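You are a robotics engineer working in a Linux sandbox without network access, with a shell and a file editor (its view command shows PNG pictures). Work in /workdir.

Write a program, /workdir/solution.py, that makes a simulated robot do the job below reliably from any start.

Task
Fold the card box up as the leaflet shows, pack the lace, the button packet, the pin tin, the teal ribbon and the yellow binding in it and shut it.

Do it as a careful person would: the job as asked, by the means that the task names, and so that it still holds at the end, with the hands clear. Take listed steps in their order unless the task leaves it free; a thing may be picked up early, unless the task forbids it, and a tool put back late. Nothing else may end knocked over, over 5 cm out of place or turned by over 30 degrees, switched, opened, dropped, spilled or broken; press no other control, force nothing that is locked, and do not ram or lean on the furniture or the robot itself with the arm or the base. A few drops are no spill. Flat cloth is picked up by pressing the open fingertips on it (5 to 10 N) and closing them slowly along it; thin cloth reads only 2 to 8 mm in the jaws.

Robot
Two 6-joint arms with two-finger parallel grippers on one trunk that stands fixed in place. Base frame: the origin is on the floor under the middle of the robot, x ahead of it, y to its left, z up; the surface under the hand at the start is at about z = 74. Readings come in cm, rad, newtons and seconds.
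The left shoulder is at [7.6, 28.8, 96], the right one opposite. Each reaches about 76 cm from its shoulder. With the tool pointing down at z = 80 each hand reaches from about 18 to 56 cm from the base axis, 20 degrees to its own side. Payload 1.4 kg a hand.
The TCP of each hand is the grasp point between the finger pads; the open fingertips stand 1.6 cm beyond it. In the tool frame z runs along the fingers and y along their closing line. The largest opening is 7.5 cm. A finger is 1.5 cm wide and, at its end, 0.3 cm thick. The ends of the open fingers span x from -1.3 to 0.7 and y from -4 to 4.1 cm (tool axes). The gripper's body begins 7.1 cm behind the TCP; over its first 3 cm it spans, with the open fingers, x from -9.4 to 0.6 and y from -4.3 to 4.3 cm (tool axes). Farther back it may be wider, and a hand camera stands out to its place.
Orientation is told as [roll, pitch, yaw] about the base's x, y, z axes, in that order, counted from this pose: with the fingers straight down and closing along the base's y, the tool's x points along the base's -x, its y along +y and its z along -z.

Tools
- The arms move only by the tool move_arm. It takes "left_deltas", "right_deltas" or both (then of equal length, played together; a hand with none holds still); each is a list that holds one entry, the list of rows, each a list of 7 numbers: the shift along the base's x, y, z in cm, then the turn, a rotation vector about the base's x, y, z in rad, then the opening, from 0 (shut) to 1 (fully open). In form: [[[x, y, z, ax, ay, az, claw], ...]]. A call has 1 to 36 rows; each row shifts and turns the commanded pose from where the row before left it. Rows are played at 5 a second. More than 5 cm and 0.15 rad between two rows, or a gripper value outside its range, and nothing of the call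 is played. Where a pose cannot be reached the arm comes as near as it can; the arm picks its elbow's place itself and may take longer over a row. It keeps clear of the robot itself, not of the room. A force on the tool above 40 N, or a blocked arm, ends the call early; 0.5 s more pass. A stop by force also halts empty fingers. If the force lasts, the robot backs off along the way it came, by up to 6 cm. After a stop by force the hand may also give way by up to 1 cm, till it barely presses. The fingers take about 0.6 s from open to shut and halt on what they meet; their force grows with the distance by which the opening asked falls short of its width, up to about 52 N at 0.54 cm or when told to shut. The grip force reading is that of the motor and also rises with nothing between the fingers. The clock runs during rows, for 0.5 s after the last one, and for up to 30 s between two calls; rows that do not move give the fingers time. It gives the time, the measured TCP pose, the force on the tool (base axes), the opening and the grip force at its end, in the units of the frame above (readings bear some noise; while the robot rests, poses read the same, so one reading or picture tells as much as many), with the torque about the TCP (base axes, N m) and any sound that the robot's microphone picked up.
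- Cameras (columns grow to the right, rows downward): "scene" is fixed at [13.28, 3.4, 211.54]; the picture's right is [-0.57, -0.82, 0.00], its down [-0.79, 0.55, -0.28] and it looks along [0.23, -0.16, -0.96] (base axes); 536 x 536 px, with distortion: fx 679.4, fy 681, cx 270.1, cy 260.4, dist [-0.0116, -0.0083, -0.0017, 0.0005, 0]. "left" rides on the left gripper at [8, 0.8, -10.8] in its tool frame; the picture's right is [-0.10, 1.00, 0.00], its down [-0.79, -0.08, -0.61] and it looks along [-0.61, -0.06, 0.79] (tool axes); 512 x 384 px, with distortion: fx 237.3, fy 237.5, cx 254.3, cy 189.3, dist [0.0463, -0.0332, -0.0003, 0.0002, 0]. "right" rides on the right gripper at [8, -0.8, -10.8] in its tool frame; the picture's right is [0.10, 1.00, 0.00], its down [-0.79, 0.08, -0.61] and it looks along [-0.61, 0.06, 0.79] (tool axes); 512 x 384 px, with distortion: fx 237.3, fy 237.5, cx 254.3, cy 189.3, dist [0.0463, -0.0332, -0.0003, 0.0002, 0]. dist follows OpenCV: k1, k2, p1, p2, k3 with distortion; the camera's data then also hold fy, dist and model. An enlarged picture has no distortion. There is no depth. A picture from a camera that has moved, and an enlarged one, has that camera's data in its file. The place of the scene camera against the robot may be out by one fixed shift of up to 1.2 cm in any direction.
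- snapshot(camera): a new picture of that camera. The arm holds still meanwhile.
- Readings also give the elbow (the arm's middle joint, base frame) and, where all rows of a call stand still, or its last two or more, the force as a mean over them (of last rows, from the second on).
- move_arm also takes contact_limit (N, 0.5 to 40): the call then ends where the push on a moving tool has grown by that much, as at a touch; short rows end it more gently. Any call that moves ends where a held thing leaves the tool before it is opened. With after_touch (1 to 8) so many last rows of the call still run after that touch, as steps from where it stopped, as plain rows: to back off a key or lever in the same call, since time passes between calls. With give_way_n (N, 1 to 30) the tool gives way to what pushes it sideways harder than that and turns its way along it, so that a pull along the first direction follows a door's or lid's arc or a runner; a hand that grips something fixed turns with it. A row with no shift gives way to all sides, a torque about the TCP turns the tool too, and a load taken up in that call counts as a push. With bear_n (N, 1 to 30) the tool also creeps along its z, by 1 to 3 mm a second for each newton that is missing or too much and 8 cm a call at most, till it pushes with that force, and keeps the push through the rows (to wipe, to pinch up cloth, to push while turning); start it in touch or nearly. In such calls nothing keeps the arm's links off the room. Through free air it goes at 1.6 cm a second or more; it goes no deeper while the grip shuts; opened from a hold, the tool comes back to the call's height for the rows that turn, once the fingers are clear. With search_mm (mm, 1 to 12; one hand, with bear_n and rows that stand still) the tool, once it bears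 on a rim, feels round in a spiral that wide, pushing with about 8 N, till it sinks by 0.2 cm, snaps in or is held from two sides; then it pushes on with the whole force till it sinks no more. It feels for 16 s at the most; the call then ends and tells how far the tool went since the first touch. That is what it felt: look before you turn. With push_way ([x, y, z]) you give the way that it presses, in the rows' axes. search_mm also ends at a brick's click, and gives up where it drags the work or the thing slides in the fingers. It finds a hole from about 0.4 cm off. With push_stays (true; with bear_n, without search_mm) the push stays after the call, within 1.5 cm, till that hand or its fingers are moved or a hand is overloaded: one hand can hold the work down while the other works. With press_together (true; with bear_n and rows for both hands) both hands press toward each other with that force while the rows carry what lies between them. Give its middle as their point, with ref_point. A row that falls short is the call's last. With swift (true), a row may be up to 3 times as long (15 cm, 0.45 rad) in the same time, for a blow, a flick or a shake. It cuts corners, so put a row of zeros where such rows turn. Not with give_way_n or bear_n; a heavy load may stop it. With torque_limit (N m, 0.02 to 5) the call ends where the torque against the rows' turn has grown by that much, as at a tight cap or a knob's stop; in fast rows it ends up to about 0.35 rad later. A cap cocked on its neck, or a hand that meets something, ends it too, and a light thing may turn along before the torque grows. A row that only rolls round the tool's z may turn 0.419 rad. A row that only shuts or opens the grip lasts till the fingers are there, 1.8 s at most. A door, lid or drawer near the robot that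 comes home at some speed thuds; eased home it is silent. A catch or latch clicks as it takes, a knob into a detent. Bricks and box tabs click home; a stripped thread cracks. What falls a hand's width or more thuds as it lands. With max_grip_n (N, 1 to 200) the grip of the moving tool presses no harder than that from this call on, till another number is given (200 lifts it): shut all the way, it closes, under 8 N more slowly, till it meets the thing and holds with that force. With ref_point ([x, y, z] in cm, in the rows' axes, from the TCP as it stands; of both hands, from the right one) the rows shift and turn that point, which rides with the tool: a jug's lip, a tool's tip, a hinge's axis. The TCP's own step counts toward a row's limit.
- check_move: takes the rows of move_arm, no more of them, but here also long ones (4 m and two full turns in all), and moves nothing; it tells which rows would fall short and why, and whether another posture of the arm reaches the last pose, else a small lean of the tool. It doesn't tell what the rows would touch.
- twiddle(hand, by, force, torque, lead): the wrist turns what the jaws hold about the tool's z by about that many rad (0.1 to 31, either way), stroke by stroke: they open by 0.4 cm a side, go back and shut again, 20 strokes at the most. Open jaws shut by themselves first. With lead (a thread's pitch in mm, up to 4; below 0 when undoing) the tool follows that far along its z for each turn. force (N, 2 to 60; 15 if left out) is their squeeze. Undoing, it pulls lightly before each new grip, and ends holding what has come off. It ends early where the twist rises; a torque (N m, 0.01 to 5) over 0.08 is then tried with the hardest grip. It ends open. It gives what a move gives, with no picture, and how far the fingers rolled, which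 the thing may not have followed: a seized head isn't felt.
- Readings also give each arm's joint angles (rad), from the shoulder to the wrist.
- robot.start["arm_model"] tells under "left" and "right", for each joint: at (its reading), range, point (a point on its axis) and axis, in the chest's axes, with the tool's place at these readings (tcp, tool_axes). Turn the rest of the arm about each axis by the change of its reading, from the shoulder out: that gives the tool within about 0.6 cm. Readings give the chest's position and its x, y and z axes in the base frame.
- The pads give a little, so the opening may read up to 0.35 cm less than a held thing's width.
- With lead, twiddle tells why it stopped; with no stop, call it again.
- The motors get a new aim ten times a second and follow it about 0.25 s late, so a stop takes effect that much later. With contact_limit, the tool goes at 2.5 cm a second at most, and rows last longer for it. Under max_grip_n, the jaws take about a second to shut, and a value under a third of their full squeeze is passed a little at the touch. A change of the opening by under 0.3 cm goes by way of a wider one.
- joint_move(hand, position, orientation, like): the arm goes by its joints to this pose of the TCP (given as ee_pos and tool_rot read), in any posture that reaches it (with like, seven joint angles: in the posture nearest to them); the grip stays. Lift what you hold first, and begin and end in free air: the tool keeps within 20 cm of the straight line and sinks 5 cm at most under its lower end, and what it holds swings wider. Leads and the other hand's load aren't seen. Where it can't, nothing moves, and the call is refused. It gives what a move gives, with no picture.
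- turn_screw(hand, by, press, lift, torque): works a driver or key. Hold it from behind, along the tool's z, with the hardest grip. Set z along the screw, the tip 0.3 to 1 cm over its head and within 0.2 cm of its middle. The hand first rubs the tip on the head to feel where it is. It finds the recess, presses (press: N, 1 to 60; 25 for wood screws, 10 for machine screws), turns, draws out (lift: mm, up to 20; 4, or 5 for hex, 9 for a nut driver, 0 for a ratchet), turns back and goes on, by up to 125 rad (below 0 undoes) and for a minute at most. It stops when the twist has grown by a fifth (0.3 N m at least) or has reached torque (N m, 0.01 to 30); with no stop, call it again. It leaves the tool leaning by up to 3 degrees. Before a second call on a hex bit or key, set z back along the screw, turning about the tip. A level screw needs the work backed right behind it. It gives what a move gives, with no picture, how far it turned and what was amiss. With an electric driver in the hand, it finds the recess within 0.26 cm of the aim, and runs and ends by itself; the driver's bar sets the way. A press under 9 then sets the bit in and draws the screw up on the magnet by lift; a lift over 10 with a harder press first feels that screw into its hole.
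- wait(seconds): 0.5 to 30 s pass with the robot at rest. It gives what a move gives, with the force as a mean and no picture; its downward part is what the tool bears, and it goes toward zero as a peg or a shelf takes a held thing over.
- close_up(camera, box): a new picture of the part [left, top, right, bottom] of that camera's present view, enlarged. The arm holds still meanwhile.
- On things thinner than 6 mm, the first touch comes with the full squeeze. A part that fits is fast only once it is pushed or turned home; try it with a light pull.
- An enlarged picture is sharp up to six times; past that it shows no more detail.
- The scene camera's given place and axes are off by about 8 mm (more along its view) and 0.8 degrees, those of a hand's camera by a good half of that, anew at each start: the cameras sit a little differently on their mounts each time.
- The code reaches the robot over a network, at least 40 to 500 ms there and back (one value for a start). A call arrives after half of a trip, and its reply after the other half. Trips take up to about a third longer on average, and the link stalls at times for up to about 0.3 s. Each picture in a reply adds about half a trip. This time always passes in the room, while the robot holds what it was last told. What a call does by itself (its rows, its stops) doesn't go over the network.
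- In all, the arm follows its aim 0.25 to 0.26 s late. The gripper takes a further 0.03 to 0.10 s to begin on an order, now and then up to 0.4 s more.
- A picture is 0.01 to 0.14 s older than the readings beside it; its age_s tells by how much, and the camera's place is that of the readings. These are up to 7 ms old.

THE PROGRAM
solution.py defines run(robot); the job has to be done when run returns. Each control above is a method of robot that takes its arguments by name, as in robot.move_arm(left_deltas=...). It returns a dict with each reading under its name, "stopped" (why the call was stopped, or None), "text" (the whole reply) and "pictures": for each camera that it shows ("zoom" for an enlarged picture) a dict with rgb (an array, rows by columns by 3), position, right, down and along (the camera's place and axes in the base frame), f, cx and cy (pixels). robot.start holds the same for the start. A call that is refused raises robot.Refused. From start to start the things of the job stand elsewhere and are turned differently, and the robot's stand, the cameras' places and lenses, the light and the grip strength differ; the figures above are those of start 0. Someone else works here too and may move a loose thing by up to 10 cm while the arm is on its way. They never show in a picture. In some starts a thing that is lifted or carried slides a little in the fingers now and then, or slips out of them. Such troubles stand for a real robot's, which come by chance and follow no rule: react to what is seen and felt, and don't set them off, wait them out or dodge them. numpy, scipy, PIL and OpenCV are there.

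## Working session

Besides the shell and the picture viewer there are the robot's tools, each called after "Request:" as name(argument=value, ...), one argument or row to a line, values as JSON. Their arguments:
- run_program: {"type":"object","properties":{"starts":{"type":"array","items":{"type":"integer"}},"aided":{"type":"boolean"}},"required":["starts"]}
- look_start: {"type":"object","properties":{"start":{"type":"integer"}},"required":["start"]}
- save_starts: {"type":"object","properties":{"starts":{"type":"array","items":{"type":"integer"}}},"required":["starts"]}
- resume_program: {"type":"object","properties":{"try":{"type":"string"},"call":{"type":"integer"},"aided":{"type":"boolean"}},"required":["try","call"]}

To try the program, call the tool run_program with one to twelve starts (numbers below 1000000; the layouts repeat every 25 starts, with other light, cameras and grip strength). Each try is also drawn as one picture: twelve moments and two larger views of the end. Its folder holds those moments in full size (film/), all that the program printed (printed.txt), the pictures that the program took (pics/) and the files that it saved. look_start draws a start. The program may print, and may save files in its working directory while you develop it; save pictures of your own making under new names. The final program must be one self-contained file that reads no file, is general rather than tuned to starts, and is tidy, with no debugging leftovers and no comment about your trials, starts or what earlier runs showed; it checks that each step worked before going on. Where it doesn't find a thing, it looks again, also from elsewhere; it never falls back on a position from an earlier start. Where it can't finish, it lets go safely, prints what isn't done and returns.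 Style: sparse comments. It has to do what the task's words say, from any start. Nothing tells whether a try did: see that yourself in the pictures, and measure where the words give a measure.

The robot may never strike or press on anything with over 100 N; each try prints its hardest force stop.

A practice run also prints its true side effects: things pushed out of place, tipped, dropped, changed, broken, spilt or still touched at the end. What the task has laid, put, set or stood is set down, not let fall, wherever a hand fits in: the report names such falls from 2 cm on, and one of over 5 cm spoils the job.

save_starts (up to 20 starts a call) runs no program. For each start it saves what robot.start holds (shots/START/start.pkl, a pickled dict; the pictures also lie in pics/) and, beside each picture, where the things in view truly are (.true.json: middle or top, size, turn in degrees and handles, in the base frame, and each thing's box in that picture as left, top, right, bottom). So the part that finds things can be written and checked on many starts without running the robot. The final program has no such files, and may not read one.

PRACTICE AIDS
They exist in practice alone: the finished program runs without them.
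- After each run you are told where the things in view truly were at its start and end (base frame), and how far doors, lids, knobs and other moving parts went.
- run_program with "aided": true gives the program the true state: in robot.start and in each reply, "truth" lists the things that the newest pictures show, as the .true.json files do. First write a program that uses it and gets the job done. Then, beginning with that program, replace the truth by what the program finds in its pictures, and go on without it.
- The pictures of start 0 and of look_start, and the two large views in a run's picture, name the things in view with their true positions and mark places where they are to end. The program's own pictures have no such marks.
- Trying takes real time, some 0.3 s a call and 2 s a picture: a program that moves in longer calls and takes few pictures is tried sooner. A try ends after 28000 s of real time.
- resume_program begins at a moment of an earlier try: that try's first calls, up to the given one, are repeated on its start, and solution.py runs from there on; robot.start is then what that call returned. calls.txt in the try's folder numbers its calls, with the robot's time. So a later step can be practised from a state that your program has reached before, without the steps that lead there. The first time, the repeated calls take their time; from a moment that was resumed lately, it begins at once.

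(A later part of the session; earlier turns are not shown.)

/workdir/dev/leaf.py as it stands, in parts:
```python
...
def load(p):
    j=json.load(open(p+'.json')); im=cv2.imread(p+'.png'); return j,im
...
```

```bash
cd /workdir; cat src/g_job.py; cat src/c_work.py; wc -l runs/116_start117/calls.txt; tail -150 runs/116_start117/calls.txt | cut -c1-170
```

```text
EARS = ('far back ear', 'near back ear', 'near front ear', 'far front ear')


def let_go(rig):
    """Opens whatever grips the card, and lifts hands that are still down."""
    for arm in sorted(rig.arms, key=lambda arm: arm.holding):
        if arm.width > arm.sent.w + 0.15:
            rig.send(arm, [arm.order(arm.pose.opened(min(OPEN, arm.width + 2)))], snap=True, hold=2)
    for arm in 2 * sorted(rig.arms, key=lambda arm: arm.holding):
        low = TABLE + 7 - arm.pose.at(finger_points(arm.width))[:, 2].min()
        if arm.holding or low > 1 or norm(arm.sent.p - arm.reading.p) > 1.5:
            rig.let_up(arm, max(2, low))


def prepare(place):
    """Finds everything, clears the working area, slides the blank into it, and calibrates the arms there."""
    rig, slides, waiting, moved = place.rig, 0, list(place.rig.arms), []
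    place.find_blank(True)
    place.find_items(SLOTS)
    if any(in_the_way(item, place) for item in place.items.values()):
        for arm in rig.arms:
            x, y = min(42, place.box.origin[0]), place.box.origin[1] + 6 - 10 * arm.sign
            place.calibrate(arm, [(x, y, camera, 0, 15, False) for camera in (65, -65)])
        place.pictures()
        place.find_items(SLOTS)
    mark('found', place)
    for _ in range(24):
        goal, crowding = home_of(place), [name for name, item in place.items.items() if in_the_way(item, place, -0.7 * min(moved.count(name), 2))]
        try:
            if crowding:
                place.retries = min(moved.count(crowding[0]), 3)
                moved.append(crowding[0])
                Packer(place).set_aside(crowding[0])
                place.look()
                mark('cleared ' + crowding[0], place)
            elif max(norm(place.box.origin - goal.origin) / 1.2, abs(place.box.yaw) / 3.5) > (1 if slides < 4 else 2.2):
                slides += 1
                Hands(place).slide(goal)
                place.box = goal
                place.find_blank()
                mark('slid', place)
            elif waiting:
                arm, slides = waiting[0], 4
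                stances = (((2, -4), 0, 0, 0, True), ((-2, 4), 85, 0, 12, False), ((5, 0), -85, 0, 15, True),
                           ((0, 12 - 14 * arm.sign), -45, -80, 35, False), ((4, 9 - 12 * arm.sign), 30, 70, 25, True))
                if place.calibrate(arm, [(*place.box.at(*spot)[:2], *rest) for spot, *rest in stances]):
                    waiting.remove(arm)
            else:
                place.look()
                return mark('calibrated', place)
        except Trouble as trouble:
            log('TROUBLE', trouble)
            let_go(rig)
            place.find_blank(True)
        place.find_items(SLOTS)
    raise Trouble('the blank cannot be brought into place')


def next_step(place, tries):
    """The first step that is not yet done: its method, its subject, the angles it should leave, and other panels it may move."""
    box, a, tray, lid = place.box, place.box.angle, Tray(place), Lid(place)
    locked = place.tabs >= 2 and a['front'] > 75
    if not locked:
        for wall in SIDES if a['near wall'] > 15 > a['far wall'] else SIDES[::-1]:
            ears = [ear for ear in EARS if ear[0] == wall[0]]
            least = (78, 76, 72, 55, 55)[tries['wall', wall]] if max(a[ear] for ear in EARS) < 50 else 55
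            if a[wall] < least and max(a[ear] for ear in ears) < 50:
                return tray.wall, wall, {wall: 84}, ears
        for wall in SIDES:
            if a[wall] < ((86, 80, 74, -99) if a['front'] > 28 else (70, 62, -99, -99))[tries['stand_wall', wall]] and a['inner'] < 50:
                return tray.stand_wall, wall, {wall: 85}, []
        for ear in EARS:
            if a[ear] < 68:
                return tray.fold_ear, ear, {ear: 84}, []
        if a['front'] < 28:
            return tray.raise_front, 'front', {'front': 45}, []
        return tray.roll_front, 'front', {'front': 52, 'inner': 100}, []
    if a['back'] + a['lid'] > 173:
        return None
    if a['back'] < 22 and max(a[name] for name in LID_FLAPS) < 36:
        for ear in EARS[:2]:
            if a[ear] < (85, 78, -99)[tries['fold_ear', ear]]:
                return tray.fold_ear, ear, {ear: 88}, []
        return lid.raise_back, 'back', {'back': 37, 'lid': 4}, []
    if a['back'] + a['lid'] < 140:
        for name, least, rest in (('near wing', 72, 84), ('far wing', 72, 84), ('flap', 36, 55)):
            if a[name] < least:
                return lid.fold_flap if name == 'flap' else lid.fold_wing, name, {name: rest}, []
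        place.find_items(SLOTS)
        for name in SLOTS:
            if name not in place.items:
                raise Trouble('the %s is not found' % name)
            if not packed(place.items[name], box):
                return Packer(place).pack, name, {}, []
        if tries['spread_walls', 'walls'] <= tries['shut', 'lid']:
            return lid.spread_walls, 'walls', {}, []
    return lid.shut, 'lid', {'back': 88, 'lid': 92, 'flap': 87, 'near wing': 88, 'far wing': 88}, []


def work(place):
    counts, stuck = collections.defaultdict(collections.Counter), False
    while step := next_step(place, tries := counts[sum(a > 28 for a in place.box.angle.values())]):
        method, subject, expected, loose = step
        box, goal = place.box, home_of(place)
        off = max(norm(box.origin - goal.origin) / 2.5, abs(box.yaw - goal.yaw) / 5.5)
        if off > (0.3 if stuck else 1) and box.angle['lid'] < 70 and tries['move', 'box'] < 4:
            method, subject, expected, loose = Packer(place).move, 'box', {}, []
        key, stuck = (method.__name__, subject), False
        place.retries = tries[key]
        tries[key] += 1
        if tries[key] > (7 if subject in SLOTS else DEV.get('tries', 4)) and subject != 'box':
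            raise Trouble('%s %s does not succeed' % key)
        DEV['watch'] = [*expected, *loose, *SIDES * (subject in ('lid', 'walls'))]
        try:
            if felt := method(subject):
                box.angle.update(felt)
                expected = {}
            if subject == 'box':
                place.box = Box(goal.origin, goal.yaw, box.angle)
        except Trouble as trouble:
            log('TROUBLE', trouble)
            expected, loose, stuck = {}, [*expected, *loose], True
        let_go(place.rig)
        place.look(expected, loose)
        mark('%s %s' % key, place)


def undone(place):
    folded = place.tabs >= 2
    unpacked = [name for name in SLOTS if not (folded and name in place.items and packed(place.items[name], place.box))]
    return ['fold up the box'] * (not folded) + ['pack the ' + name for name in unpacked] + ['shut the lid']


def run(robot):
    place = start_place(robot)
    try:
        if not DEV.get('base'):
            prepare(place)
        work(place)
        log('DONE')
    except (Trouble, ValueError, robot.Refused) as trouble:
        log('GIVEN UP', trouble)
        with contextlib.suppress(Trouble, robot.Refused):
            let_go(place.rig)
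        print('Not done: %s (%s)' % (', '.join(undone(place)), trouble))


LID_FLAPS = ('near wing', 'far wing', 'flap')
LOCKED = {'front': 90, 'inner': 180, 'near wall': 89, 'far wall': 89, 'near front ear': 90, 'far front ear': 90}


def lowest(R, y=0.0):
    """The corner of a fingertip that comes lowest."""
    return vec(0.55 * np.clip(-R[2, 0] / 0.1, -1, 1), y, 1.6)


def hand_points(pose):
    body = list(itertools.product(np.linspace(-9.4, 0.6, 6), (-4.3, -2, 0, 2, 4.3), [-7]))
    return pose.at(np.vstack([finger_points(pose.w, np.arange(0, 8, 0.7)), body]))


class Workplace:
    """What is known of the box, the items and the table, and the ways to look at them."""

    def __init__(self, robot):
        self.rig = Rig(robot)
        self.eyes = Eyes(self.rig)
        self.box, self.items, self.edge, self.views = Box((44, -6), 0), {}, 33.0, []
        self.tabs = self.retries = self.shuts = self.misses = 0
        self.empty = collections.defaultdict(list)  # for each item, the places where a close look did not show it

    def vantage(self, arm, taken, variant):
        """A pose whose camera overlooks the box, and that hides little of it from the scene camera."""
        box, options = self.box, []
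        corners, eye = box.corners()[::2], vec(*self.eyes.overview['position'])
        rays = (eye - corners) / norm(eye - corners, axis=1)[:, None]
        target = box.at(0, 10, 4) if arm is self.rig.left and box.angle['lid'] < 60 else box.at(0, 0, 2)
        for side, steep, distance in itertools.product(-arm.sign * np.arange(60, 166, 15), (36, 44, 52, 60), (40, 46, 53)):
            R = attitude(side, side, 62 - steep)
            pose = Pose.placing(vec(8, 0, -10.8), target + distance * (cos(steep) * heading(side) + sin(steep) * Z), R, OPEN * (self.tabs >= 2))
            slack = arm.slack(pose)
            if slack > 2 and box.clearance(hand_points(pose)) > 5:
                centres, radii = bulk = arm.bulk(pose)
                blocked = (norm(np.cross(centres[:, None] - corners, rays), axis=2) < radii[:, None] + 1).any(0).mean()
                crowding = max(0, pose.p[0] - 41) / 4 + max(0, arm.sign * (pose.p[1] - target[1]) + 14) / 10
                room = min(slack, 5) / 5 + min(gap(bulk, taken) if taken else 8, 8)
                options.append((room - 8 * blocked - crowding - distance / 20 - abs(steep - 52) / 25, pose))
        if not options:
            raise Trouble('the box is out of reach')
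        return sorted(options, key=lambda o: -o[0])[min(6 * variant, len(options) - 1)][1]

    def pictures(self, variant=0):
        """Takes the hands out of the way, and gives the views of all three cameras."""
        rig, box = self.rig, self.box
        rig.safe = max(TABLE + 8, box.corners()[:, 2].max() + 2.5)
        poses = {rig.right: self.vantage(rig.right, None, variant)}
        poses[rig.left] = self.vantage(rig.left, rig.right.bulk(poses[rig.right]), variant)
        for arm in sorted(poses, key=lambda arm: -gap(arm.bulk(poses[arm]), rig.other(arm).bulk(rig.other(arm).pose))):
            rig.travel(arm, poses[arm], rig.safe, 3)
        around = np.vstack([box.corners(), box.changed({'lid': -box.angle['lid'], 'front': -box.angle['front']}).corners()])
        self.views = [self.eyes.zoom(around), self.eyes.view('left'), self.eyes.view('right')]
        return self.views

    def look(self, expected=None, loose=()):
        """Finds the box anew; `expected` are the angles that the last step should have left, `loose` other panels it may have moved."""
        known, loose, before = dict(LOCKED if self.tabs >= 2 else {}), [*(expected or {}), *loose], self.box
        if not self.shuts and 'lid' not in loose and abs(before.angle['lid']) < 20:
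            known['lid'] = 1.0 * (before.angle['back'] > 20)
        self.box = Box(before.origin, before.yaw, {**before.angle, **(expected or {}), **known})
        for variant in range(3):
            views = self.pictures(variant)
            box = fit_box(views, self.box, loose, [*known, *(name for name in LID_FLAPS if name not in loose)])
            for angle in (self.box.angle, {**before.angle, **known}):
                if misfit(views, box) > 0.1:
                    views[0] = self.eyes.view('scene')
                    guess = search(views, Box(before.origin, before.yaw, angle), before.yaw + np.arange(-45, 46, 5))
                    anew = fit_box(views, guess, [n for n, a in angle.items() if a > 20 or n in loose], known)
                    box = anew if misfit(views, anew) < 0.75 * misfit(views, box) else box
            box = looked(self, views, box, loose)
            if misfit(views, box) <= 0.1:
                break
        self.misses = (self.misses + 1) * (misfit(views, box) > 0.3)
        if self.misses > 1:
            raise Trouble('the box does not stand as expected')
        self.box = box
        self.rig.safe = max(TABLE + 8, box.corners()[:, 2].max() + 2.5)

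    def find_blank(self, lost=False):
        """Finds the flat blank and calibrates the cameras on it."""
        eyes = self.eyes
        for variant in range(3):
            if variant or lost:
                self.box = search([eyes.view(name) for name in eyes.mounts], Box(self.box.origin, 0), range(-180, 180, 4))
            views = self.pictures(variant)
            eyes.places.append(search(views[:1], self.box, self.box.yaw + np.arange(-12, 13, 2)))
            sighted = [eyes.sight(view, eyes.places[-1]) for view in views]
            log('sighted', sighted)
            if sum(sighted) >= 2:
                return self.review()
        raise Trouble('the flat blank is not found')

    def review(self):
        self.eyes.adjust()
        self.box = self.eyes.places[-1]
        for view in self.views:
            view.pose = self.eyes.camera(*view.source)
        self.edge = find_table_edge(self.views)

    def bearings(self):
        """Where the scene camera sees the flat blank's corners, in its own axes."""
        view = self.eyes.view('scene')
        box = search([view], self.box, self.box.yaw + np.arange(-30, 31, 3))
        if fit := view.outline_fit(box):
            return ((box.corners() - fit[0].p) @ fit[0].R) @ view.pose.R.T * (1, 1, 0)

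    def calibrate(self, arm, stances):
        """Looks at the blank from close by in several postures, and touches it in some; False if it was moved meanwhile."""
        rig, eyes = self.rig, self.eyes
        sightings, touches, before = len(eyes.sightings), len(eyes.touches), self.bearings()
        for x, y, camera, toward, lean, touch in stances:
            spot = vec(x, y, TABLE + THICK)
            home = bearing(arm.foot - spot)
            R = attitude(home + arm.sign * camera, home + arm.sign * toward, lean)
            pose = Pose.placing(lowest(R), spot, R)
            over = pose.shifted((5 if touch else 8) * Z)
            if min(arm.slack(pose), arm.slack(over)) > 1.5:
                rig.travel(arm, over, TABLE + 5)
                ok = eyes.sight(eyes.view(arm.name), eyes.places[-1])
                if ok and touch and eyes.places[-1].clearance(spot + heading(np.arange(0, 360, 90)[:, None]), above=0) < 0.2:
                    at = rig.touch(arm, pose, lowest(R), 2.3)
                    log('   touch %.2f' % (at.at(lowest(R))[2] - 74.3), arm.felt(lowest(R)))
                    eyes.touches.append((arm, arm.q, lowest(R)))
                log('  cal', arm.name, ok, deg(arm.error), eyes.mounts[arm.name][:3])
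        rig.travel(arm, self.vantage(arm, None, 0), rig.safe, 3)
        after = self.bearings()
        log('  stirred', None if before is None or after is None else norm(after - before, axis=1).max())
        if before is not None and after is not None and norm(after - before, axis=1).max() > 1.2:
            del eyes.sightings[sightings:], eyes.touches[touches:]
            eyes.adjust()
            self.find_blank(True)
            return False
        self.review()
        return True

    def find(self, views, name, near=None):
        tray = (np.abs(self.box.local(PLAN)[..., :2]) < (7.5, 6.5)).all(2) & (self.tabs >= 2)
        table, views = within((self.edge + 1, -63), (82, 63)), [view.beyond(self.edge + 1) for view in views]
        if near is not None:
            return find_item(views, name, *(part & (norm(PLAN - near, axis=2) < 14) for part in (table, tray)))
        for p in self.empty[name]:
            table = table & (norm(PLAN - p, axis=2) > 6)
        return find_item(views, name, table, tray)

    def survey(self, arm, x, y, sideways=0):
        """Views of the table from over this point on the arm's own side: ahead, outward (1) or inward (-1)."""
        home = bearing(arm.foot - (x, -arm.sign * y, 0))
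        R = attitude(home - 90 * arm.sign * sideways, home, 16 * (sideways == 0))
        self.rig.travel(arm, Pose(vec(x, -arm.sign * y, max(100, self.rig.safe + 3)), R, 0), self.rig.safe)
        return [self.eyes.view('scene'), self.eyes.view(arm.name)]

    def find_items(self, names):
        """Finds these items anew, if need be by looking from other places."""
        lookouts = [(arm, *spot) for spot in ((32, 40), (48, 38), (42, 16), (32, 20, 1), (30, 48, -1)) for arm in self.rig.arms]
        for k, lookout in enumerate([None, *lookouts, *lookouts]):
            if k > len(lookouts):
                self.empty.clear()
            views = self.survey(*lookout) if lookout else [self.eyes.view('scene'), *self.views[1:]]
            views = [view.past(self.box) for view in views]
            found = {name: item for name in names if (item := self.find(views, name))}
            self.items.update(found)
            names = [name for name in names if name not in found]
            if not names:
                break
748 runs/116_start117/calls.txt
599 1133.6 s close_up
600 1133.8 s snapshot
601 1134.0 s snapshot
602 1139.7 s move_arm
603 1140.7 s move_arm
604 1141.9 s move_arm
605 1142.9 s move_arm
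606 1144.5 s move_arm
607 1148.2 s move_arm
608 1149.2 s move_arm
609 1150.1 s move_arm
610 1151.7 s move_arm
611 1158.5 s move_arm
612 1161.7 s move_arm
613 1163.3 s move_arm
614 1164.7 s move_arm
615 1166.7 s move_arm
616 1169.7 s move_arm
617 1171.5 s move_arm
618 1171.6 s close_up
619 1171.8 s snapshot
620 1172.0 s snapshot
621 1177.9 s move_arm
622 1179.0 s move_arm
623 1180.2 s move_arm
624 1181.2 s move_arm
625 1183.2 s move_arm
626 1188.4 s move_arm
627 1189.7 s move_arm
628 1190.5 s move_arm
629 1192.1 s move_arm
630 1196.9 s move_arm
631 1199.2 s move_arm
632 1200.6 s move_arm
633 1201.8 s move_arm
634 1203.8 s move_arm
635 1206.9 s move_arm
636 1210.4 s move_arm
637 1210.5 s close_up
638 1210.7 s snapshot
639 1210.8 s snapshot
640 1211.4 s snapshot
641 1215.5 s move_arm
642 1215.6 s snapshot
643 1215.8 s snapshot
644 1219.5 s move_arm
645 1219.6 s snapshot
646 1221.2 s move_arm
647 1225.8 s move_arm
648 1225.9 s close_up
649 1226.1 s snapshot
650 1226.3 s snapshot
651 1226.8 s snapshot
652 1231.0 s move_arm
653 1231.1 s snapshot
654 1231.3 s snapshot
655 1235.0 s move_arm
656 1235.2 s snapshot
657 1236.7 s move_arm
658 1241.2 s move_arm
659 1241.3 s close_up
660 1241.5 s snapshot
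661 1241.7 s snapshot
662 1242.2 s snapshot
663 1246.4 s move_arm
664 1246.5 s snapshot
665 1246.7 s snapshot
666 1250.3 s move_arm
667 1250.4 s snapshot
668 1252.0 s move_arm
669 1259.9 s move_arm
670 1260.0 s close_up
671 1260.2 s snapshot
672 1260.4 s snapshot
673 1260.9 s snapshot
674 1265.1 s move_arm
675 1265.2 s snapshot
676 1265.3 s snapshot
677 1269.0 s move_arm
678 1269.1 s snapshot
679 1270.7 s move_arm
680 1275.3 s move_arm
681 1275.5 s close_up
682 1275.7 s snapshot
683 1275.8 s snapshot
684 1276.3 s snapshot
685 1280.2 s move_arm
686 1280.3 s snapshot
687 1280.5 s snapshot
688 1281.0 s snapshot
689 1282.7 s move_arm
690 1282.8 s snapshot
691 1283.0 s snapshot
692 1285.9 s move_arm
693 1286.0 s snapshot
694 1287.2 s move_arm
695 1288.0 s move_arm
696 1289.2 s move_arm
697 1290.4 s move_arm
698 1291.6 s move_arm
699 1292.4 s move_arm
700 1295.0 s move_arm
701 1296.0 s move_arm
702 1297.0 s move_arm
703 1299.0 s move_arm
704 1299.8 s move_arm
705 1300.6 s move_arm
706 1301.5 s move_arm
707 1302.3 s move_arm
708 1303.3 s move_arm
709 1304.5 s move_arm
710 1305.5 s move_arm
711 1306.3 s move_arm
712 1307.5 s move_arm
713 1308.9 s move_arm
714 1309.9 s move_arm
715 1311.4 s move_arm
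716 1316.0 s move_arm
717 1316.2 s close_up
718 1316.3 s snapshot
719 1316.5 s snapshot
720 1317.0 s snapshot
721 1321.5 s move_arm
722 1321.6 s snapshot
723 1321.8 s snapshot
724 1322.1 s snapshot
725 1327.4 s move_arm
726 1327.5 s snapshot
727 1329.1 s move_arm
728 1336.9 s move_arm
729 1337.1 s close_up
730 1337.3 s snapshot
731 1337.4 s snapshot
732 1337.9 s snapshot
733 1342.2 s move_arm
734 1342.2 s snapshot
735 1342.4 s snapshot
736 1342.7 s snapshot
737 1345.6 s move_arm
738 1345.7 s snapshot
739 1347.3 s move_arm
740 1352.0 s move_arm
741 1352.1 s close_up
742 1352.3 s snapshot
743 1352.4 s snapshot
744 1352.9 s snapshot
745 1357.1 s move_arm
746 1357.2 s snapshot
747 1357.4 s snapshot
748 1358.8 s move_arm
```

View /workdir/runs/116_start117/film.png

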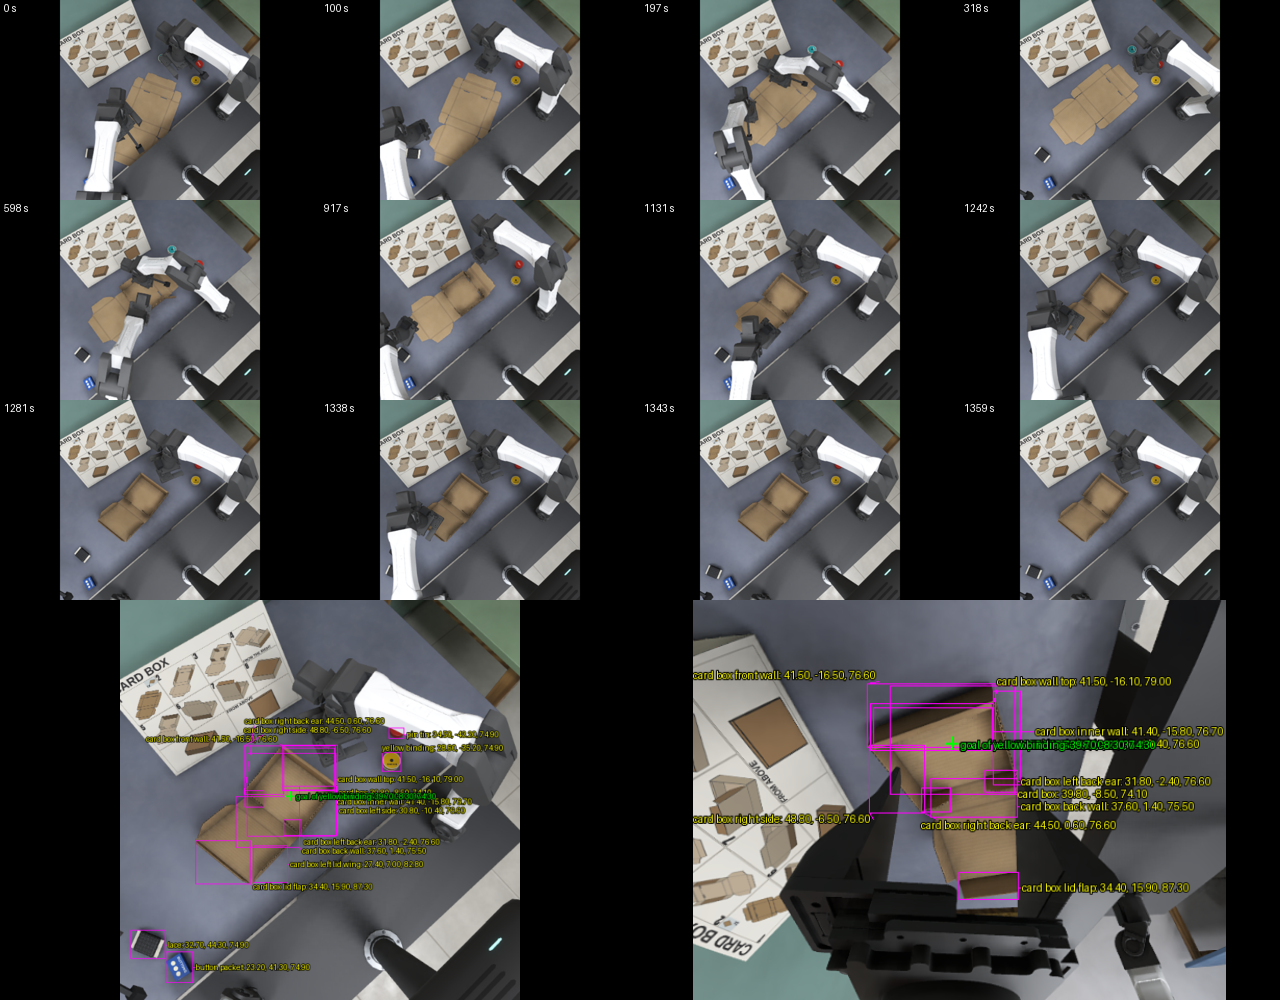

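```bash
cd /workdir; ls runs/116_start117/pics | tail -70 | tr '\n' ' '; cat src/c_see.py | sed -n 1,330p
```

```text
727_scene.json 727_scene.png 728_left.json 728_left.png 730_left.json 730_left.png 733_zoom.json 733_zoom.png 734_left.json 734_left.png 735_right.json 735_right.png 736_scene.json 736_scene.png 738_scene.json 738_scene.png 739_left.json 739_left.png 740_scene.json 740_scene.png 742_scene.json 742_scene.png 743_left.json 743_left.png 745_left.json 745_left.png 769_zoom.json 769_zoom.png 770_left.json 770_left.png 771_right.json 771_right.png 772_scene.json 772_scene.png 774_scene.json 774_scene.png 775_left.json 775_left.png 776_scene.json 776_scene.png 778_left.json 778_left.png 781_zoom.json 781_zoom.png 782_left.json 782_left.png 783_right.json 783_right.png 784_scene.json 784_scene.png 786_scene.json 786_scene.png 787_left.json 787_left.png 788_scene.json 788_scene.png 790_left.json 790_left.png 793_zoom.json 793_zoom.png 794_left.json 794_left.png 795_right.json 795_right.png 796_scene.json 796_scene.png 798_scene.json 798_scene.png 799_left.json 799_left.png 

CARD_TINT = vec(0.18, 0.365)  # log(R/G), log(G/B), against the table's
PLAN = np.dstack([*np.meshgrid(np.arange(8, 92, 0.5), np.arange(-72, 72, 0.5), indexing='ij'), np.full((168, 288), TABLE)])


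def within(low, high):
    return ((PLAN[..., :2] > low) & (PLAN[..., :2] < high)).all(2)


def sample(image, pixels):
    pixels = pixels.astype('f4')
    return cv2.remap(image, pixels[..., 0], pixels[..., 1], cv2.INTER_LINEAR, borderValue=0)


def fill(image, pixels, value=1):
    hull = cv2.convexHull(np.round(np.clip(pixels, -2e4, 2e4) * 16).astype('i4'))
    cv2.fillConvexPoly(image, hull, value, shift=4)
    return image


def solve(residuals, x, rounds):
    """Robust Gauss-Newton steps; gives the solution and its information matrix."""
    for _ in range(rounds):
        r = residuals(x)
        J = np.array([(residuals(x + 1e-4 * e) - r) / 1e-4 for e in np.eye(len(x))])
        weighted = J / (1 + r * r / 4)
        x = x - np.linalg.solve(weighted @ J.T, weighted @ r)
    return x, weighted @ J.T


def climb(score, state, moves, sizes):
    """Pattern search: `state.changed(move times size)` is kept wherever it scores better."""
    best = score(state)
    for size in sizes:
        for move in moves:
            for sign in (size, -size):
                before = best
                while (value := score(tried := state.changed({k: sign * v for k, v in move.items()}))) > best:
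                    best, state = value, tried
                if best > before:
                    break
    return state


class View:
    """An undistorted picture, its camera's pose, and maps of what its pixels show."""

    def __init__(self, picture, pose, rig):
        self.pose, self.f, self.c = pose, vec(picture['f'], picture.get('fy', picture['f'])), vec(picture['cx'], picture['cy'])
        K, dist = np.array([[self.f[0], 0, self.c[0]], [0, self.f[1], self.c[1]], [0, 0, 1]]), vec(*picture.get('dist', np.zeros(5)))
        self.rgb = cv2.GaussianBlur(cv2.undistort(picture['rgb'].astype('f4'), K, dist), (0, 0), 0.6) + 6
        self.free = (cv2.undistort(np.ones(self.rgb.shape[:2], 'f4'), K, dist) > 0.99).astype('u1')
        for arm in rig.arms:
            for shape in arm.shapes(pose.p):
                if ((shape - pose.p) @ pose.R[:, 2]).min() > 1:
                    fill(self.free, self.project(shape), 0)
        self.free = cv2.erode(self.free, np.ones((7, 7)), borderValue=0).astype('f4')
        self.tint = -np.diff(np.log(self.rgb), axis=2)

    def changed(self, **parts):
        view = copy.copy(self)
        vars(view).update(parts)
        return view

    def past(self, box):
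        """The view less what the box's standing panels hide of the items."""
        free, level = self.free.copy(), TABLE + THICK + Item.HEIGHT
        for slab, (R, t) in zip(SLABS, box.frames().values()):
            if (points := slab @ R.T + t)[:, 2].max() > level:
                fill(free, self.project(np.maximum(points, (-999, -999, level))), 0)
        return self.changed(free=free, white=self.white * free)

    def beyond(self, x):
        """The view less the bright floor, which shows short of this x at the table's level."""
        rays = np.dstack([(np.dstack(np.indices(self.free.shape)[::-1]) - self.c) / self.f, np.ones_like(self.free)]) @ self.pose.R.T
        shown = self.pose.p[0] + rays[..., 0] * (TABLE + 1 - self.pose.p[2]) / np.minimum(rays[..., 2], -1e-3) > x
        return self.changed(white=self.white * shown)

    def table_colour(self):
        top = self.plan(np.dstack([self.tint, self.rgb[..., 1], self.free]))[within((33, -55), (59, 55))]
        return np.median(top[(top[:, 3] > 0.99) & (top[:, :2].sum(1) < 0.27) & (np.abs(top[:, 2] - 130) < 60), :3], 0)

    def balance(self, table):
        self.tint -= table[:2].astype('f4')
        self.light = self.rgb[..., 1] / table[2]
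        warmth = self.tint @ (CARD_TINT / (CARD_TINT @ CARD_TINT))
        other = (norm(self.tint - warmth[..., None] * CARD_TINT, axis=2) > 0.25) | (warmth > 2.4)
        self.card = (np.clip((warmth - 0.62) / 0.25, -1, 1) * ~other * self.free).astype('f4')
        grey = (self.free * (norm(self.tint, axis=2) < 0.07) * (np.abs(self.light - 1.05) < 0.5)).astype('f4')
        self.shade = self.light * (cv2.blur(grey, (121, 121)) + 0.03) / (cv2.blur(grey * self.light, (121, 121)) + 0.03)
        self.white = self.free * (self.shade > 1.25) * (norm(self.tint, axis=2) < 0.27)
        self.table = ((norm(self.tint, axis=2) < 0.07) & (np.abs(self.light - 1) < 0.42)).astype('f4')

    def colour(self, name):
        """Where the pixels have this item's colour."""
        a, b = np.moveaxis(self.tint, 2, 0)
        return self.free * {'lace': (self.shade < 0.66) & (np.hypot(a, b) < 0.25) & (a + b > 0.02),
                            'button packet': (a < -0.17) & (b < -0.2),
                            'pin tin': a > 0.65,
                            'teal ribbon': (a < -0.4) & (b > -0.15),
                            'yellow binding': (b > np.clip(0.38 + 2 * a, 0.55, 0.95)) & (np.abs(a - 0.15) < 0.3)}[name]

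    def scale(self, point):
        return self.f[0] / max(5.0, (point - self.pose.p) @ self.pose.R[:, 2])

    def cover(self, image, shapes, scale):
        """The sum of the image over these convex shapes, in square cm at this many pixels to the cm."""
        mask = np.zeros(image.shape, 'u1')
        for shape in shapes:
            fill(mask, self.project(shape))
        return cv2.mean(image, mask)[0] * cv2.countNonZero(mask) / scale ** 2

    def prepare(self, box):
        """Marks the thin dark lines that the card's cut edges make, and the steps in shade between its panels."""
        scale, shade = self.scale(box.origin), np.log(self.light)
        dark = cv2.morphologyEx(shade, cv2.MORPH_BLACKHAT, cv2.getStructuringElement(cv2.MORPH_ELLIPSE, (int(0.4 * scale) * 2 + 3,) * 2))
        dark = np.minimum(cv2.GaussianBlur(dark, (0, 0), 0.12 * scale) / 0.35, 1) - 0.45
        slopes = np.gradient(cv2.GaussianBlur(shade, (0, 0), 0.2 * scale) * scale)
        self.marks, self.box_scale = (np.dstack([dark, *slopes, np.ones_like(dark)]) * self.free[..., None]).astype('f4'), scale

    def match(self, R, t):
        """How well panels that stand so explain the picture: by their outline, and by the cut edges in sight."""
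        slabs = [SLABS[k] @ R[k].T + t[k] for k in range(len(R))]
        P, N = (np.einsum('nij,nj->ni', R[EDGE_PANEL], a) for a in (EDGE_POINT, EDGE_NORMAL))
        P += t[EDGE_PANEL]
        eye, ends = (self.pose.p - t)[:, None] @ R, (P - t[:, None]) @ R
        hit = eye + (ends - eye) * (eye[..., 2:] / (eye[..., 2:] - ends[..., 2:]))
        hidden = ((eye[..., 2] * ends[..., 2] < 0) & (np.abs(ends[..., 2]) > 0.1) &
                  (hit[..., :2] > BOUNDS[:, :1, :2]).all(2) & (hit[..., :2] < BOUNDS[:, 1:, :2]).all(2)).any(0)
        facing = np.clip(2 * ((self.pose.p - P) * N).sum(1) / norm(self.pose.p - P, axis=1) - 0.3, 0, 1)
        pixels = self.project(P)
        (dark, down, right, free), along = sample(self.marks, pixels[None])[0].T, self.project(P + 0.1 * np.cross(N, R[EDGE_PANEL, :, 2])) - pixels
        step = np.minimum(np.abs(right * along[:, 1] - down * along[:, 0]) / (norm(along, axis=1) + 1e-6) / 0.6, 1) - 0.4 * free
        return self.cover(self.card, slabs, self.box_scale) + ~hidden @ (0.5 * facing * dark + 0.4 * step)

    def project(self, points, pose=None):
        d = (points - (pose or self.pose).p) @ (pose or self.pose).R
        return d[..., :2] / np.maximum(d[..., 2:], 0.1) * self.f + self.c

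    def plan(self, image, height=0.0):
        return sample(image, self.project(PLAN + height * Z))

    def outline_fit(self, box):
        """The camera's pose that lays the flat blank's outline on the picture's, a pivot, and the pose's covariance about it."""
        N = EDGE_NORMAL[EDGE_OPEN] @ box.R.T
        P = EDGE_POINT[EDGE_OPEN] @ box.R.T + box.origin
        P[:, 2] += np.where(((self.pose.p - P) * N).sum(1) > 0, 0.2, THICK)
        pivot = P[np.argsort(norm(P - self.pose.p, axis=1))[:150]].mean(0)
        warm, x = self.rgb[..., 0] - self.rgb[..., 2], np.zeros(6)

        def camera(x):
            return Pose(pivot + x[:3] + rot(x[3:]) @ (self.pose.p - pivot), rot(x[3:]) @ self.pose.R)
        for reach, noise in ((30, 10), (24, 6), (16, 4), (10, 2.5), (6, 1.5), (4, 1), (4, 0.7)):
            pixels, beside = self.project(P, camera(x)), self.project(P + 0.05 * np.cross(N, Z), camera(x))
            n = (beside - pixels)[:, ::-1] * (-1, 1)
            n *= (np.sign(((self.project(P + 0.05 * N, camera(x)) - pixels) * n).sum(1)) / (norm(n, axis=1) + 1e-9))[:, None]
            s = np.arange(-reach - 3, reach + 3.1, 0.5)
            card, tone = (sample(image, pixels[:, None] + s[:, None] * n[:, None]) for image in (self.card, warm))
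            drop, s = np.maximum(0, tone[:, 4:-8] - tone[:, 8:-4]) / np.maximum(tone[:, :-12], 15), s[6:-6]
            merit = drop * np.maximum(0, card[:, :-12]) * np.maximum(0, -card[:, 12:]) * np.exp(-(s / reach) ** 2 / 2)
            weight = drop ** 2 * (np.abs(s - s[merit.argmax(1), None]) < 1.6) + 1e-9
            seen, ok = sample(self.free, pixels[None])[0] > 0.99, merit.max(1) > 0.12
            target = pixels + (weight @ s / weight.sum(1))[:, None] * n

            def misses(x):
                return ((self.project(P[ok], camera(x)) - target[ok]) * n[ok]).sum(1)
            x, information = solve(lambda x: np.r_[misses(x) / noise, x / np.repeat((1, 0.05), 3)], x, 2)
        if (np.abs(misses(x)) < 1.5).sum() > max(50, 0.6 * seen.sum()):
            return camera(x), pivot, 25 * np.linalg.inv(information) + np.diag(np.repeat((0.1, 0.004), 3) ** 2)


def search(views, box, yaws):
    """The box at the place and turn, anywhere on the table, where its shape covers most card."""
    plans, best = [view.plan(view.card, THICK) for view in views], (-np.inf, box)
    for yaw in yaws:
        turned, total = Box(box.origin, yaw, box.angle), 0
        for view, plan in zip(views, plans):
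            shape = np.zeros((161, 161), 'f4')
            for outline, (R, t) in zip(OUTLINES, turned.frames().values()):
                rays = outline @ R.T + t - view.pose.p
                fill(shape, 80 + 2 * (view.pose.p + rays * (TABLE + THICK - view.pose.p[2]) / rays[:, 2:] - box.origin)[:, 1::-1])
            total = total + cv2.filter2D(plan, -1, shape, borderType=cv2.BORDER_CONSTANT)
        total = np.where(within((22, -38), (66, 30)), total, -np.inf)
        if total.max() > best[0]:
            best = total.max(), Box(PLAN.reshape(-1, 3)[total.argmax()], yaw, box.angle)
    return best[1]


def fit_box(views, guess, loose=(), fixed=(), moves=()):
    """The box's place and angles that explain the views best; the loose panels may stand at any angle."""
    def score(box):
        R, t = map(np.array, zip(*box.frames().values()))
        doubt = sum(min(4, ((box.angle[name] - a) / (40 if name in loose else 10)) ** 2) for name, a in guess.angle.items())
        sunk = max(0, box.origin[2] - (BOUNDS @ R[:, 2, :, None] + t[:, 2, None, None]).min())
        return sum(view.match(R, t) for view in views) - 0.3 * doubt - 30 * sunk
    for view in views:
        view.prepare(guess)
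    placing = [{'x': 0.1}, {'y': 0.1}, {'yaw': 0.3}, {'yaw': 0.3, 'x': 0.05}, *moves]
    loose = [name for name in loose if name not in fixed]
    bending = [{name: 1.5} for name, a in guess.angle.items() if (abs(a) > 3 or name in loose) and name not in fixed]
    bending += [{'back': 1.5, 'lid': -1.9}] * ({'lid': 1.5} in bending)

    def scan(box):
        for name in loose:
            limit = {'inner': 185, 'flap': max(72, guess.angle[name] + 15)}.get(name, 130)
            box = max([box] + [box.changed({name: a - box.angle[name]}) for a in range(-44 if 'ear' in name else -20, int(limit), 6)], key=score)
        return box
    starts = [guess] if (scanned := scan(guess)) is guess else [guess, scanned]
    return max((climb(score, scan(climb(score, box, placing + bending, (6, 2))), placing + bending, (3, 1, 0.5)) for box in starts), key=score)


def misfit(views, box):
    """The share of the box's outline, in the worst view, that has no card inside it or has card outside it."""
    worst = 0
    for view in views:
        mask = np.zeros(view.card.shape, 'u1')
        for slab, (R, t) in zip(SLABS, box.frames().values()):
            fill(mask, view.project(slab @ R.T + t))
        depth = (cv2.distanceTransform(mask, cv2.DIST_L2, 3) - cv2.distanceTransform(1 - mask, cv2.DIST_L2, 3)) / view.scale(box.origin)
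        band = (np.abs(np.abs(depth) - 1.0) < 0.4) & (view.free > 0)
        worst = max(worst, (np.sign(depth) * view.card < -0.5)[band].sum() / max(band.sum(), 40 * view.scale(box.origin) ** 2))
    return worst


def find_table_edge(views):
    """The x of the table's near edge."""
    table, known = 0, 1e-3
    for view in views:
        weight = view.plan(view.free * (view.card < 0.5)) * within((0, -48), (99, 48))
        table, known = table + (view.plan(view.table) * weight).sum(1), known + weight.sum(1)
    step = np.convolve(table / known, np.repeat((1, -1), 4), 'same')
    return PLAN[np.argmax(step * (PLAN[:, 0, 0] > 12) * (PLAN[:, 0, 0] < 42)), 0, 0]


class Item:
    SIZES = {'lace': (7.4, 5.0), 'button packet': (5.5, 4.0), 'pin tin': (4.8, 4.8), 'teal ribbon': (5.0, 5.0), 'yellow binding': (5.0, 5.0)}
    HEIGHT = 1.8

    def __init__(self, name, p, yaw=0.0):
        self.name, self.p, self.yaw, self.size = name, vec(*p[:2], TABLE), yaw, self.SIZES[name]
        self.round = self.size[0] == self.size[1]

    def changed(self, steps):
        return Item(self.name, self.p + (steps.get('x', 0), steps.get('y', 0), 0), self.yaw + steps.get('yaw', 0))

    def points(self, size=None, heights=(0, HEIGHT)):
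        rim = heading(np.arange(0, 360, 22.5)[:, None]) if self.round else vec((1, 1, 0), (1, -1, 0), (-1, -1, 0), (-1, 1, 0))
        rim = self.p + (rim * (*(size or self.size), 0) / 2) @ turn(Z, self.yaw).T
        return np.vstack([rim + z * Z for z in heights])

    def match(self, view, colour, scale):
        """How well the item explains the picture; the lace is wound round the middle of a white card."""
        if self.name != 'lace':
            return view.cover(2 * np.maximum(colour, view.white) - view.free, [self.points()], scale)
        wound, card, white = self.points((5.3, 4.9), (0.1, 1.7)), self.points((7.4, 4.6), [0.9]), 4 * view.white - 1.5 * view.free
        return view.cover(2 * colour - view.free - white, [wound], scale) + view.cover(white, [wound, card], scale)

    def distance(self, points):
        """How far these points stay from the item."""
        p = np.abs((points - self.p - self.HEIGHT / 2 * Z) @ turn(Z, self.yaw))
        flat = norm(p[:, :2], axis=1) - self.size[0] / 2 if self.round else norm(np.maximum(0, p[:, :2] - vec(*self.size) / 2), axis=1)
        return np.hypot(np.maximum(0, flat), np.maximum(0, p[:, 2] - self.HEIGHT / 2)).min()


def find_item(views, name, where, tray):
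    """The item, if the views show it within the part `where` of the plan; what lies in the tray counts first."""
    def share(images, size):
        return (sum(cv2.blur(view.plan(image, 1.6), (size, size)) for view, image in zip(views, images)) /
                np.maximum(0.9, sum(cv2.blur(view.plan(view.free, 1.6), (size, size)) for view in views)))
    colours = [view.colour(name) for view in views]
    merit = share(colours, 7) - 1.5 * np.maximum(0, share(colours, 29) - 0.2) * ~tray
    likely = where & (share([view.free * np.maximum(view.table, view.card) for view in views], 29) > 0.3)
    if name == 'lace':
        likely &= share([view.white for view in views], 19) > 0.015
    for view in views:
        likely &= cv2.blur(view.plan(view.table * view.free, 1.6), (13, 13)) < 0.92
    merit *= np.maximum(likely, 1.3 * tray)
    if merit.max() < 0.33:
        return None
    return fit_item(views, Item(name, PLAN.reshape(-1, 3)[merit.argmax()]), range(0, 180, 15))


def fit_item(views, item, turns=(0,)):
    def score(item):
        return sum(map(item.match, views, colours, scales))
    colours, scales, moves = [view.colour(item.name) for view in views], [view.scale(item.p + Z) for view in views], [{'x': 0.1}, {'y': 0.1}]
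    item = climb(score, item, moves, (5,))
    item = max((climb(score, item.changed({'yaw': yaw}), moves, (4, 2)) for yaw in turns[:1 if item.round else None]), key=score)
    return climb(score, item, moves + [{'yaw': 2}] * (not item.round), (3, 1, 0.5))


class Eyes:
    """Takes pictures, and learns from the flat blank how the cameras sit and what the joints' readings are off by."""

    def __init__(self, rig):
        self.rig, self.colour, self.overview = rig, {}, rig.robot.start['pictures']['scene']
        self.mounts = dict.fromkeys(('scene', 'left', 'right'), np.zeros(6))
        self.sightings, self.touches, self.places = [], [], []

    def camera(self, name, picture, q):
        p, R = vec(*picture['position']), Rotation.from_matrix(np.c_[picture['right'], picture['down'], picture['along']]).as_matrix()
        if name != 'scene':
            arm = getattr(self.rig, name)
            read, true = arm.posed(q, 0), arm.posed(q + arm.error, 0)
            p, R = true.at((p - read.p) @ read.R), true.R @ read.R.T @ R
        return Pose(p + R @ self.mounts[name][:3], R @ rot(self.mounts[name][3:]))

    def develop(self, name, picture):
        source = name, {k: v for k, v in picture.items() if k != 'rgb'}, None if name == 'scene' else getattr(self.rig, name).q
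        view = View(picture, self.camera(*source), self.rig)
        if name not in self.colour:
            self.colour[name] = view.table_colour()
        view.balance(self.colour[name])
        view.source = source
        return view

    def view(self, name):
        return self.develop(name, self.rig.note(self.rig.robot.snapshot(camera=name))['pictures'][name])

    def zoom(self, points):
        """The scene camera's picture of these points, enlarged."""
        whole = self.develop('scene', self.overview)
        pixels, size = whole.project(points), vec(*whole.free.shape[::-1])
        half = np.clip(0.56 * np.ptp(pixels, axis=0).max() + 8, 45, size.min() / 2)
        middle = np.clip((pixels.min(0) + pixels.max(0)) / 2, half, size - half)
        reply = self.rig.robot.close_up(camera='scene', box=[int(a) for a in (*(middle - half), *(middle + half))])
        return self.develop('scene', self.rig.note(reply)['pictures']['zoom'])

    def sight(self, view, box):
```

```bash
cd /workdir; ls runs/116_start117/pics | grep png | tail -80 | tr '\n' ' '; python3 - <<'E'
from PIL import Image
import glob,json
fs=sorted(glob.glob('runs/116_start117/pics/*_left.png'))[-24:]
W=Image.new('RGB',(6*341,4*256))
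from PIL import ImageDraw
for i,f in enumerate(fs):
    im=Image.open(f).convert('RGB').resize((341,256)); d=ImageDraw.Draw(im); j=json.load(open(f[:-4]+'.json'))
    d.text((3,3),f.split('/')[-1]+' '+str([round(a) for a in j['position']]),fill=(255,255,0))
    W.paste(im,(i%6*341,i//6*256))
W.save('/tmp/m117.png')
E
cat dev/off.py
```

```text
533_left.png 534_right.png 567_zoom.png 568_left.png 569_right.png 581_zoom.png 582_left.png 583_right.png 598_zoom.png 599_left.png 600_right.png 630_zoom.png 631_left.png 632_right.png 650_zoom.png 651_left.png 652_right.png 669_zoom.png 670_left.png 671_right.png 689_zoom.png 690_left.png 691_right.png 692_scene.png 694_scene.png 695_left.png 697_left.png 700_zoom.png 701_left.png 702_right.png 703_scene.png 705_scene.png 706_left.png 708_left.png 711_zoom.png 712_left.png 713_right.png 714_scene.png 716_scene.png 717_left.png 719_left.png 722_zoom.png 723_left.png 724_right.png 725_scene.png 727_scene.png 728_left.png 730_left.png 733_zoom.png 734_left.png 735_right.png 736_scene.png 738_scene.png 739_left.png 740_scene.png 742_scene.png 743_left.png 745_left.png 769_zoom.png 770_left.png 771_right.png 772_scene.png 774_scene.png 775_left.png 776_scene.png 778_left.png 781_zoom.png 782_left.png 783_right.png 784_scene.png 786_scene.png 787_left.png 788_scene.png 790_left.png 793_zoom.png 794_left.png 795_right.png 796_scene.png 798_scene.png 799_left.png import glob,pickle,time
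for f in sorted(glob.glob('/workdir/src/*.py')): exec(open(f).read())
def log(*a): print(*a)
class Fake:
    def __init__(s,n=14): s.start=pickle.load(open('/workdir/shots/%d/start.pkl'%n,'rb'))
def offline(run=None,base=0,n=14):
    rig=Rig(Fake(n)); box=None
    if run:
        S=pickle.load(open(glob.glob('/workdir/runs/%s*/state%d.pkl'%(run,base))[0],'rb'))
        box=Box([0,0,74],0); vars(box).update(S['true'])
    return rig,box
import json,os
_sums={}
def load_views(d,rec):
    if d not in _sums:
        _sums[d]={}
        for p in glob.glob(d+'/pics/*.png'):
            rgb=cv2.imread(p)[...,::-1]; _sums[d][int(rgb[::7,::7].sum())]=p
    out=[]
    class R: arms=[]
    for v in rec['views']:
        p=_sums[d][v['sum']]; rgb=cv2.imread(p)[...,::-1].copy()
        view=View(dict(v['source'][1],rgb=rgb),Pose(**v['pose']),R)
        view.free=np.unpackbits(v['free'])[:view.free.size].reshape(view.free.shape).astype('f4')
        view.balance(v['colour']); view.source=v['source']; view.path=p; out.append(view)
    return out
def mkbox(v):
    b=Box([0,0,74],0); vars(b).update(copy.deepcopy(v)); return b
def draw(view,box,colour=(255,255,0),img=None):
    img=np.clip(view.rgb*(0.6+0.4*view.free[...,None]),0,255).astype('u1')[...,::-1].copy() if img is None else img
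    for o,(R,t) in zip(OUTLINES,box.frames().values()):
        cv2.polylines(img,[np.round(view.project(o@R.T+t)*16).astype('i4')],True,colour,1,cv2.LINE_AA,4)
    return img
def restore(run,call):
    d=glob.glob('/workdir/runs/%s*'%run)[0]; S=pickle.load(open('%s/state%d.pkl'%(d,call),'rb'))
    robot=Fake(int(d.split('start')[-1])%25 if int(d.split('start')[-1])%25<20 else 0); robot.start.update(S['reply']); robot.start['arm_model']=S['model']
    place=Workplace(robot); rig=place.rig
    for a,(s,e) in zip(rig.arms,S['arms']): a.sent=Pose(**s); a.error=e
    vars(place.box).update(S['box']); place.items={k:Item(k,*v) for k,v in S['items'].items()}
    place.edge,place.tabs,place.eyes.mounts,place.eyes.colour=S['edge'],S['tabs'],S['mounts'],S['colour']
    rig.safe=max(TABLE+8,place.box.corners()[:,2].max()+2.5)
    return place
```

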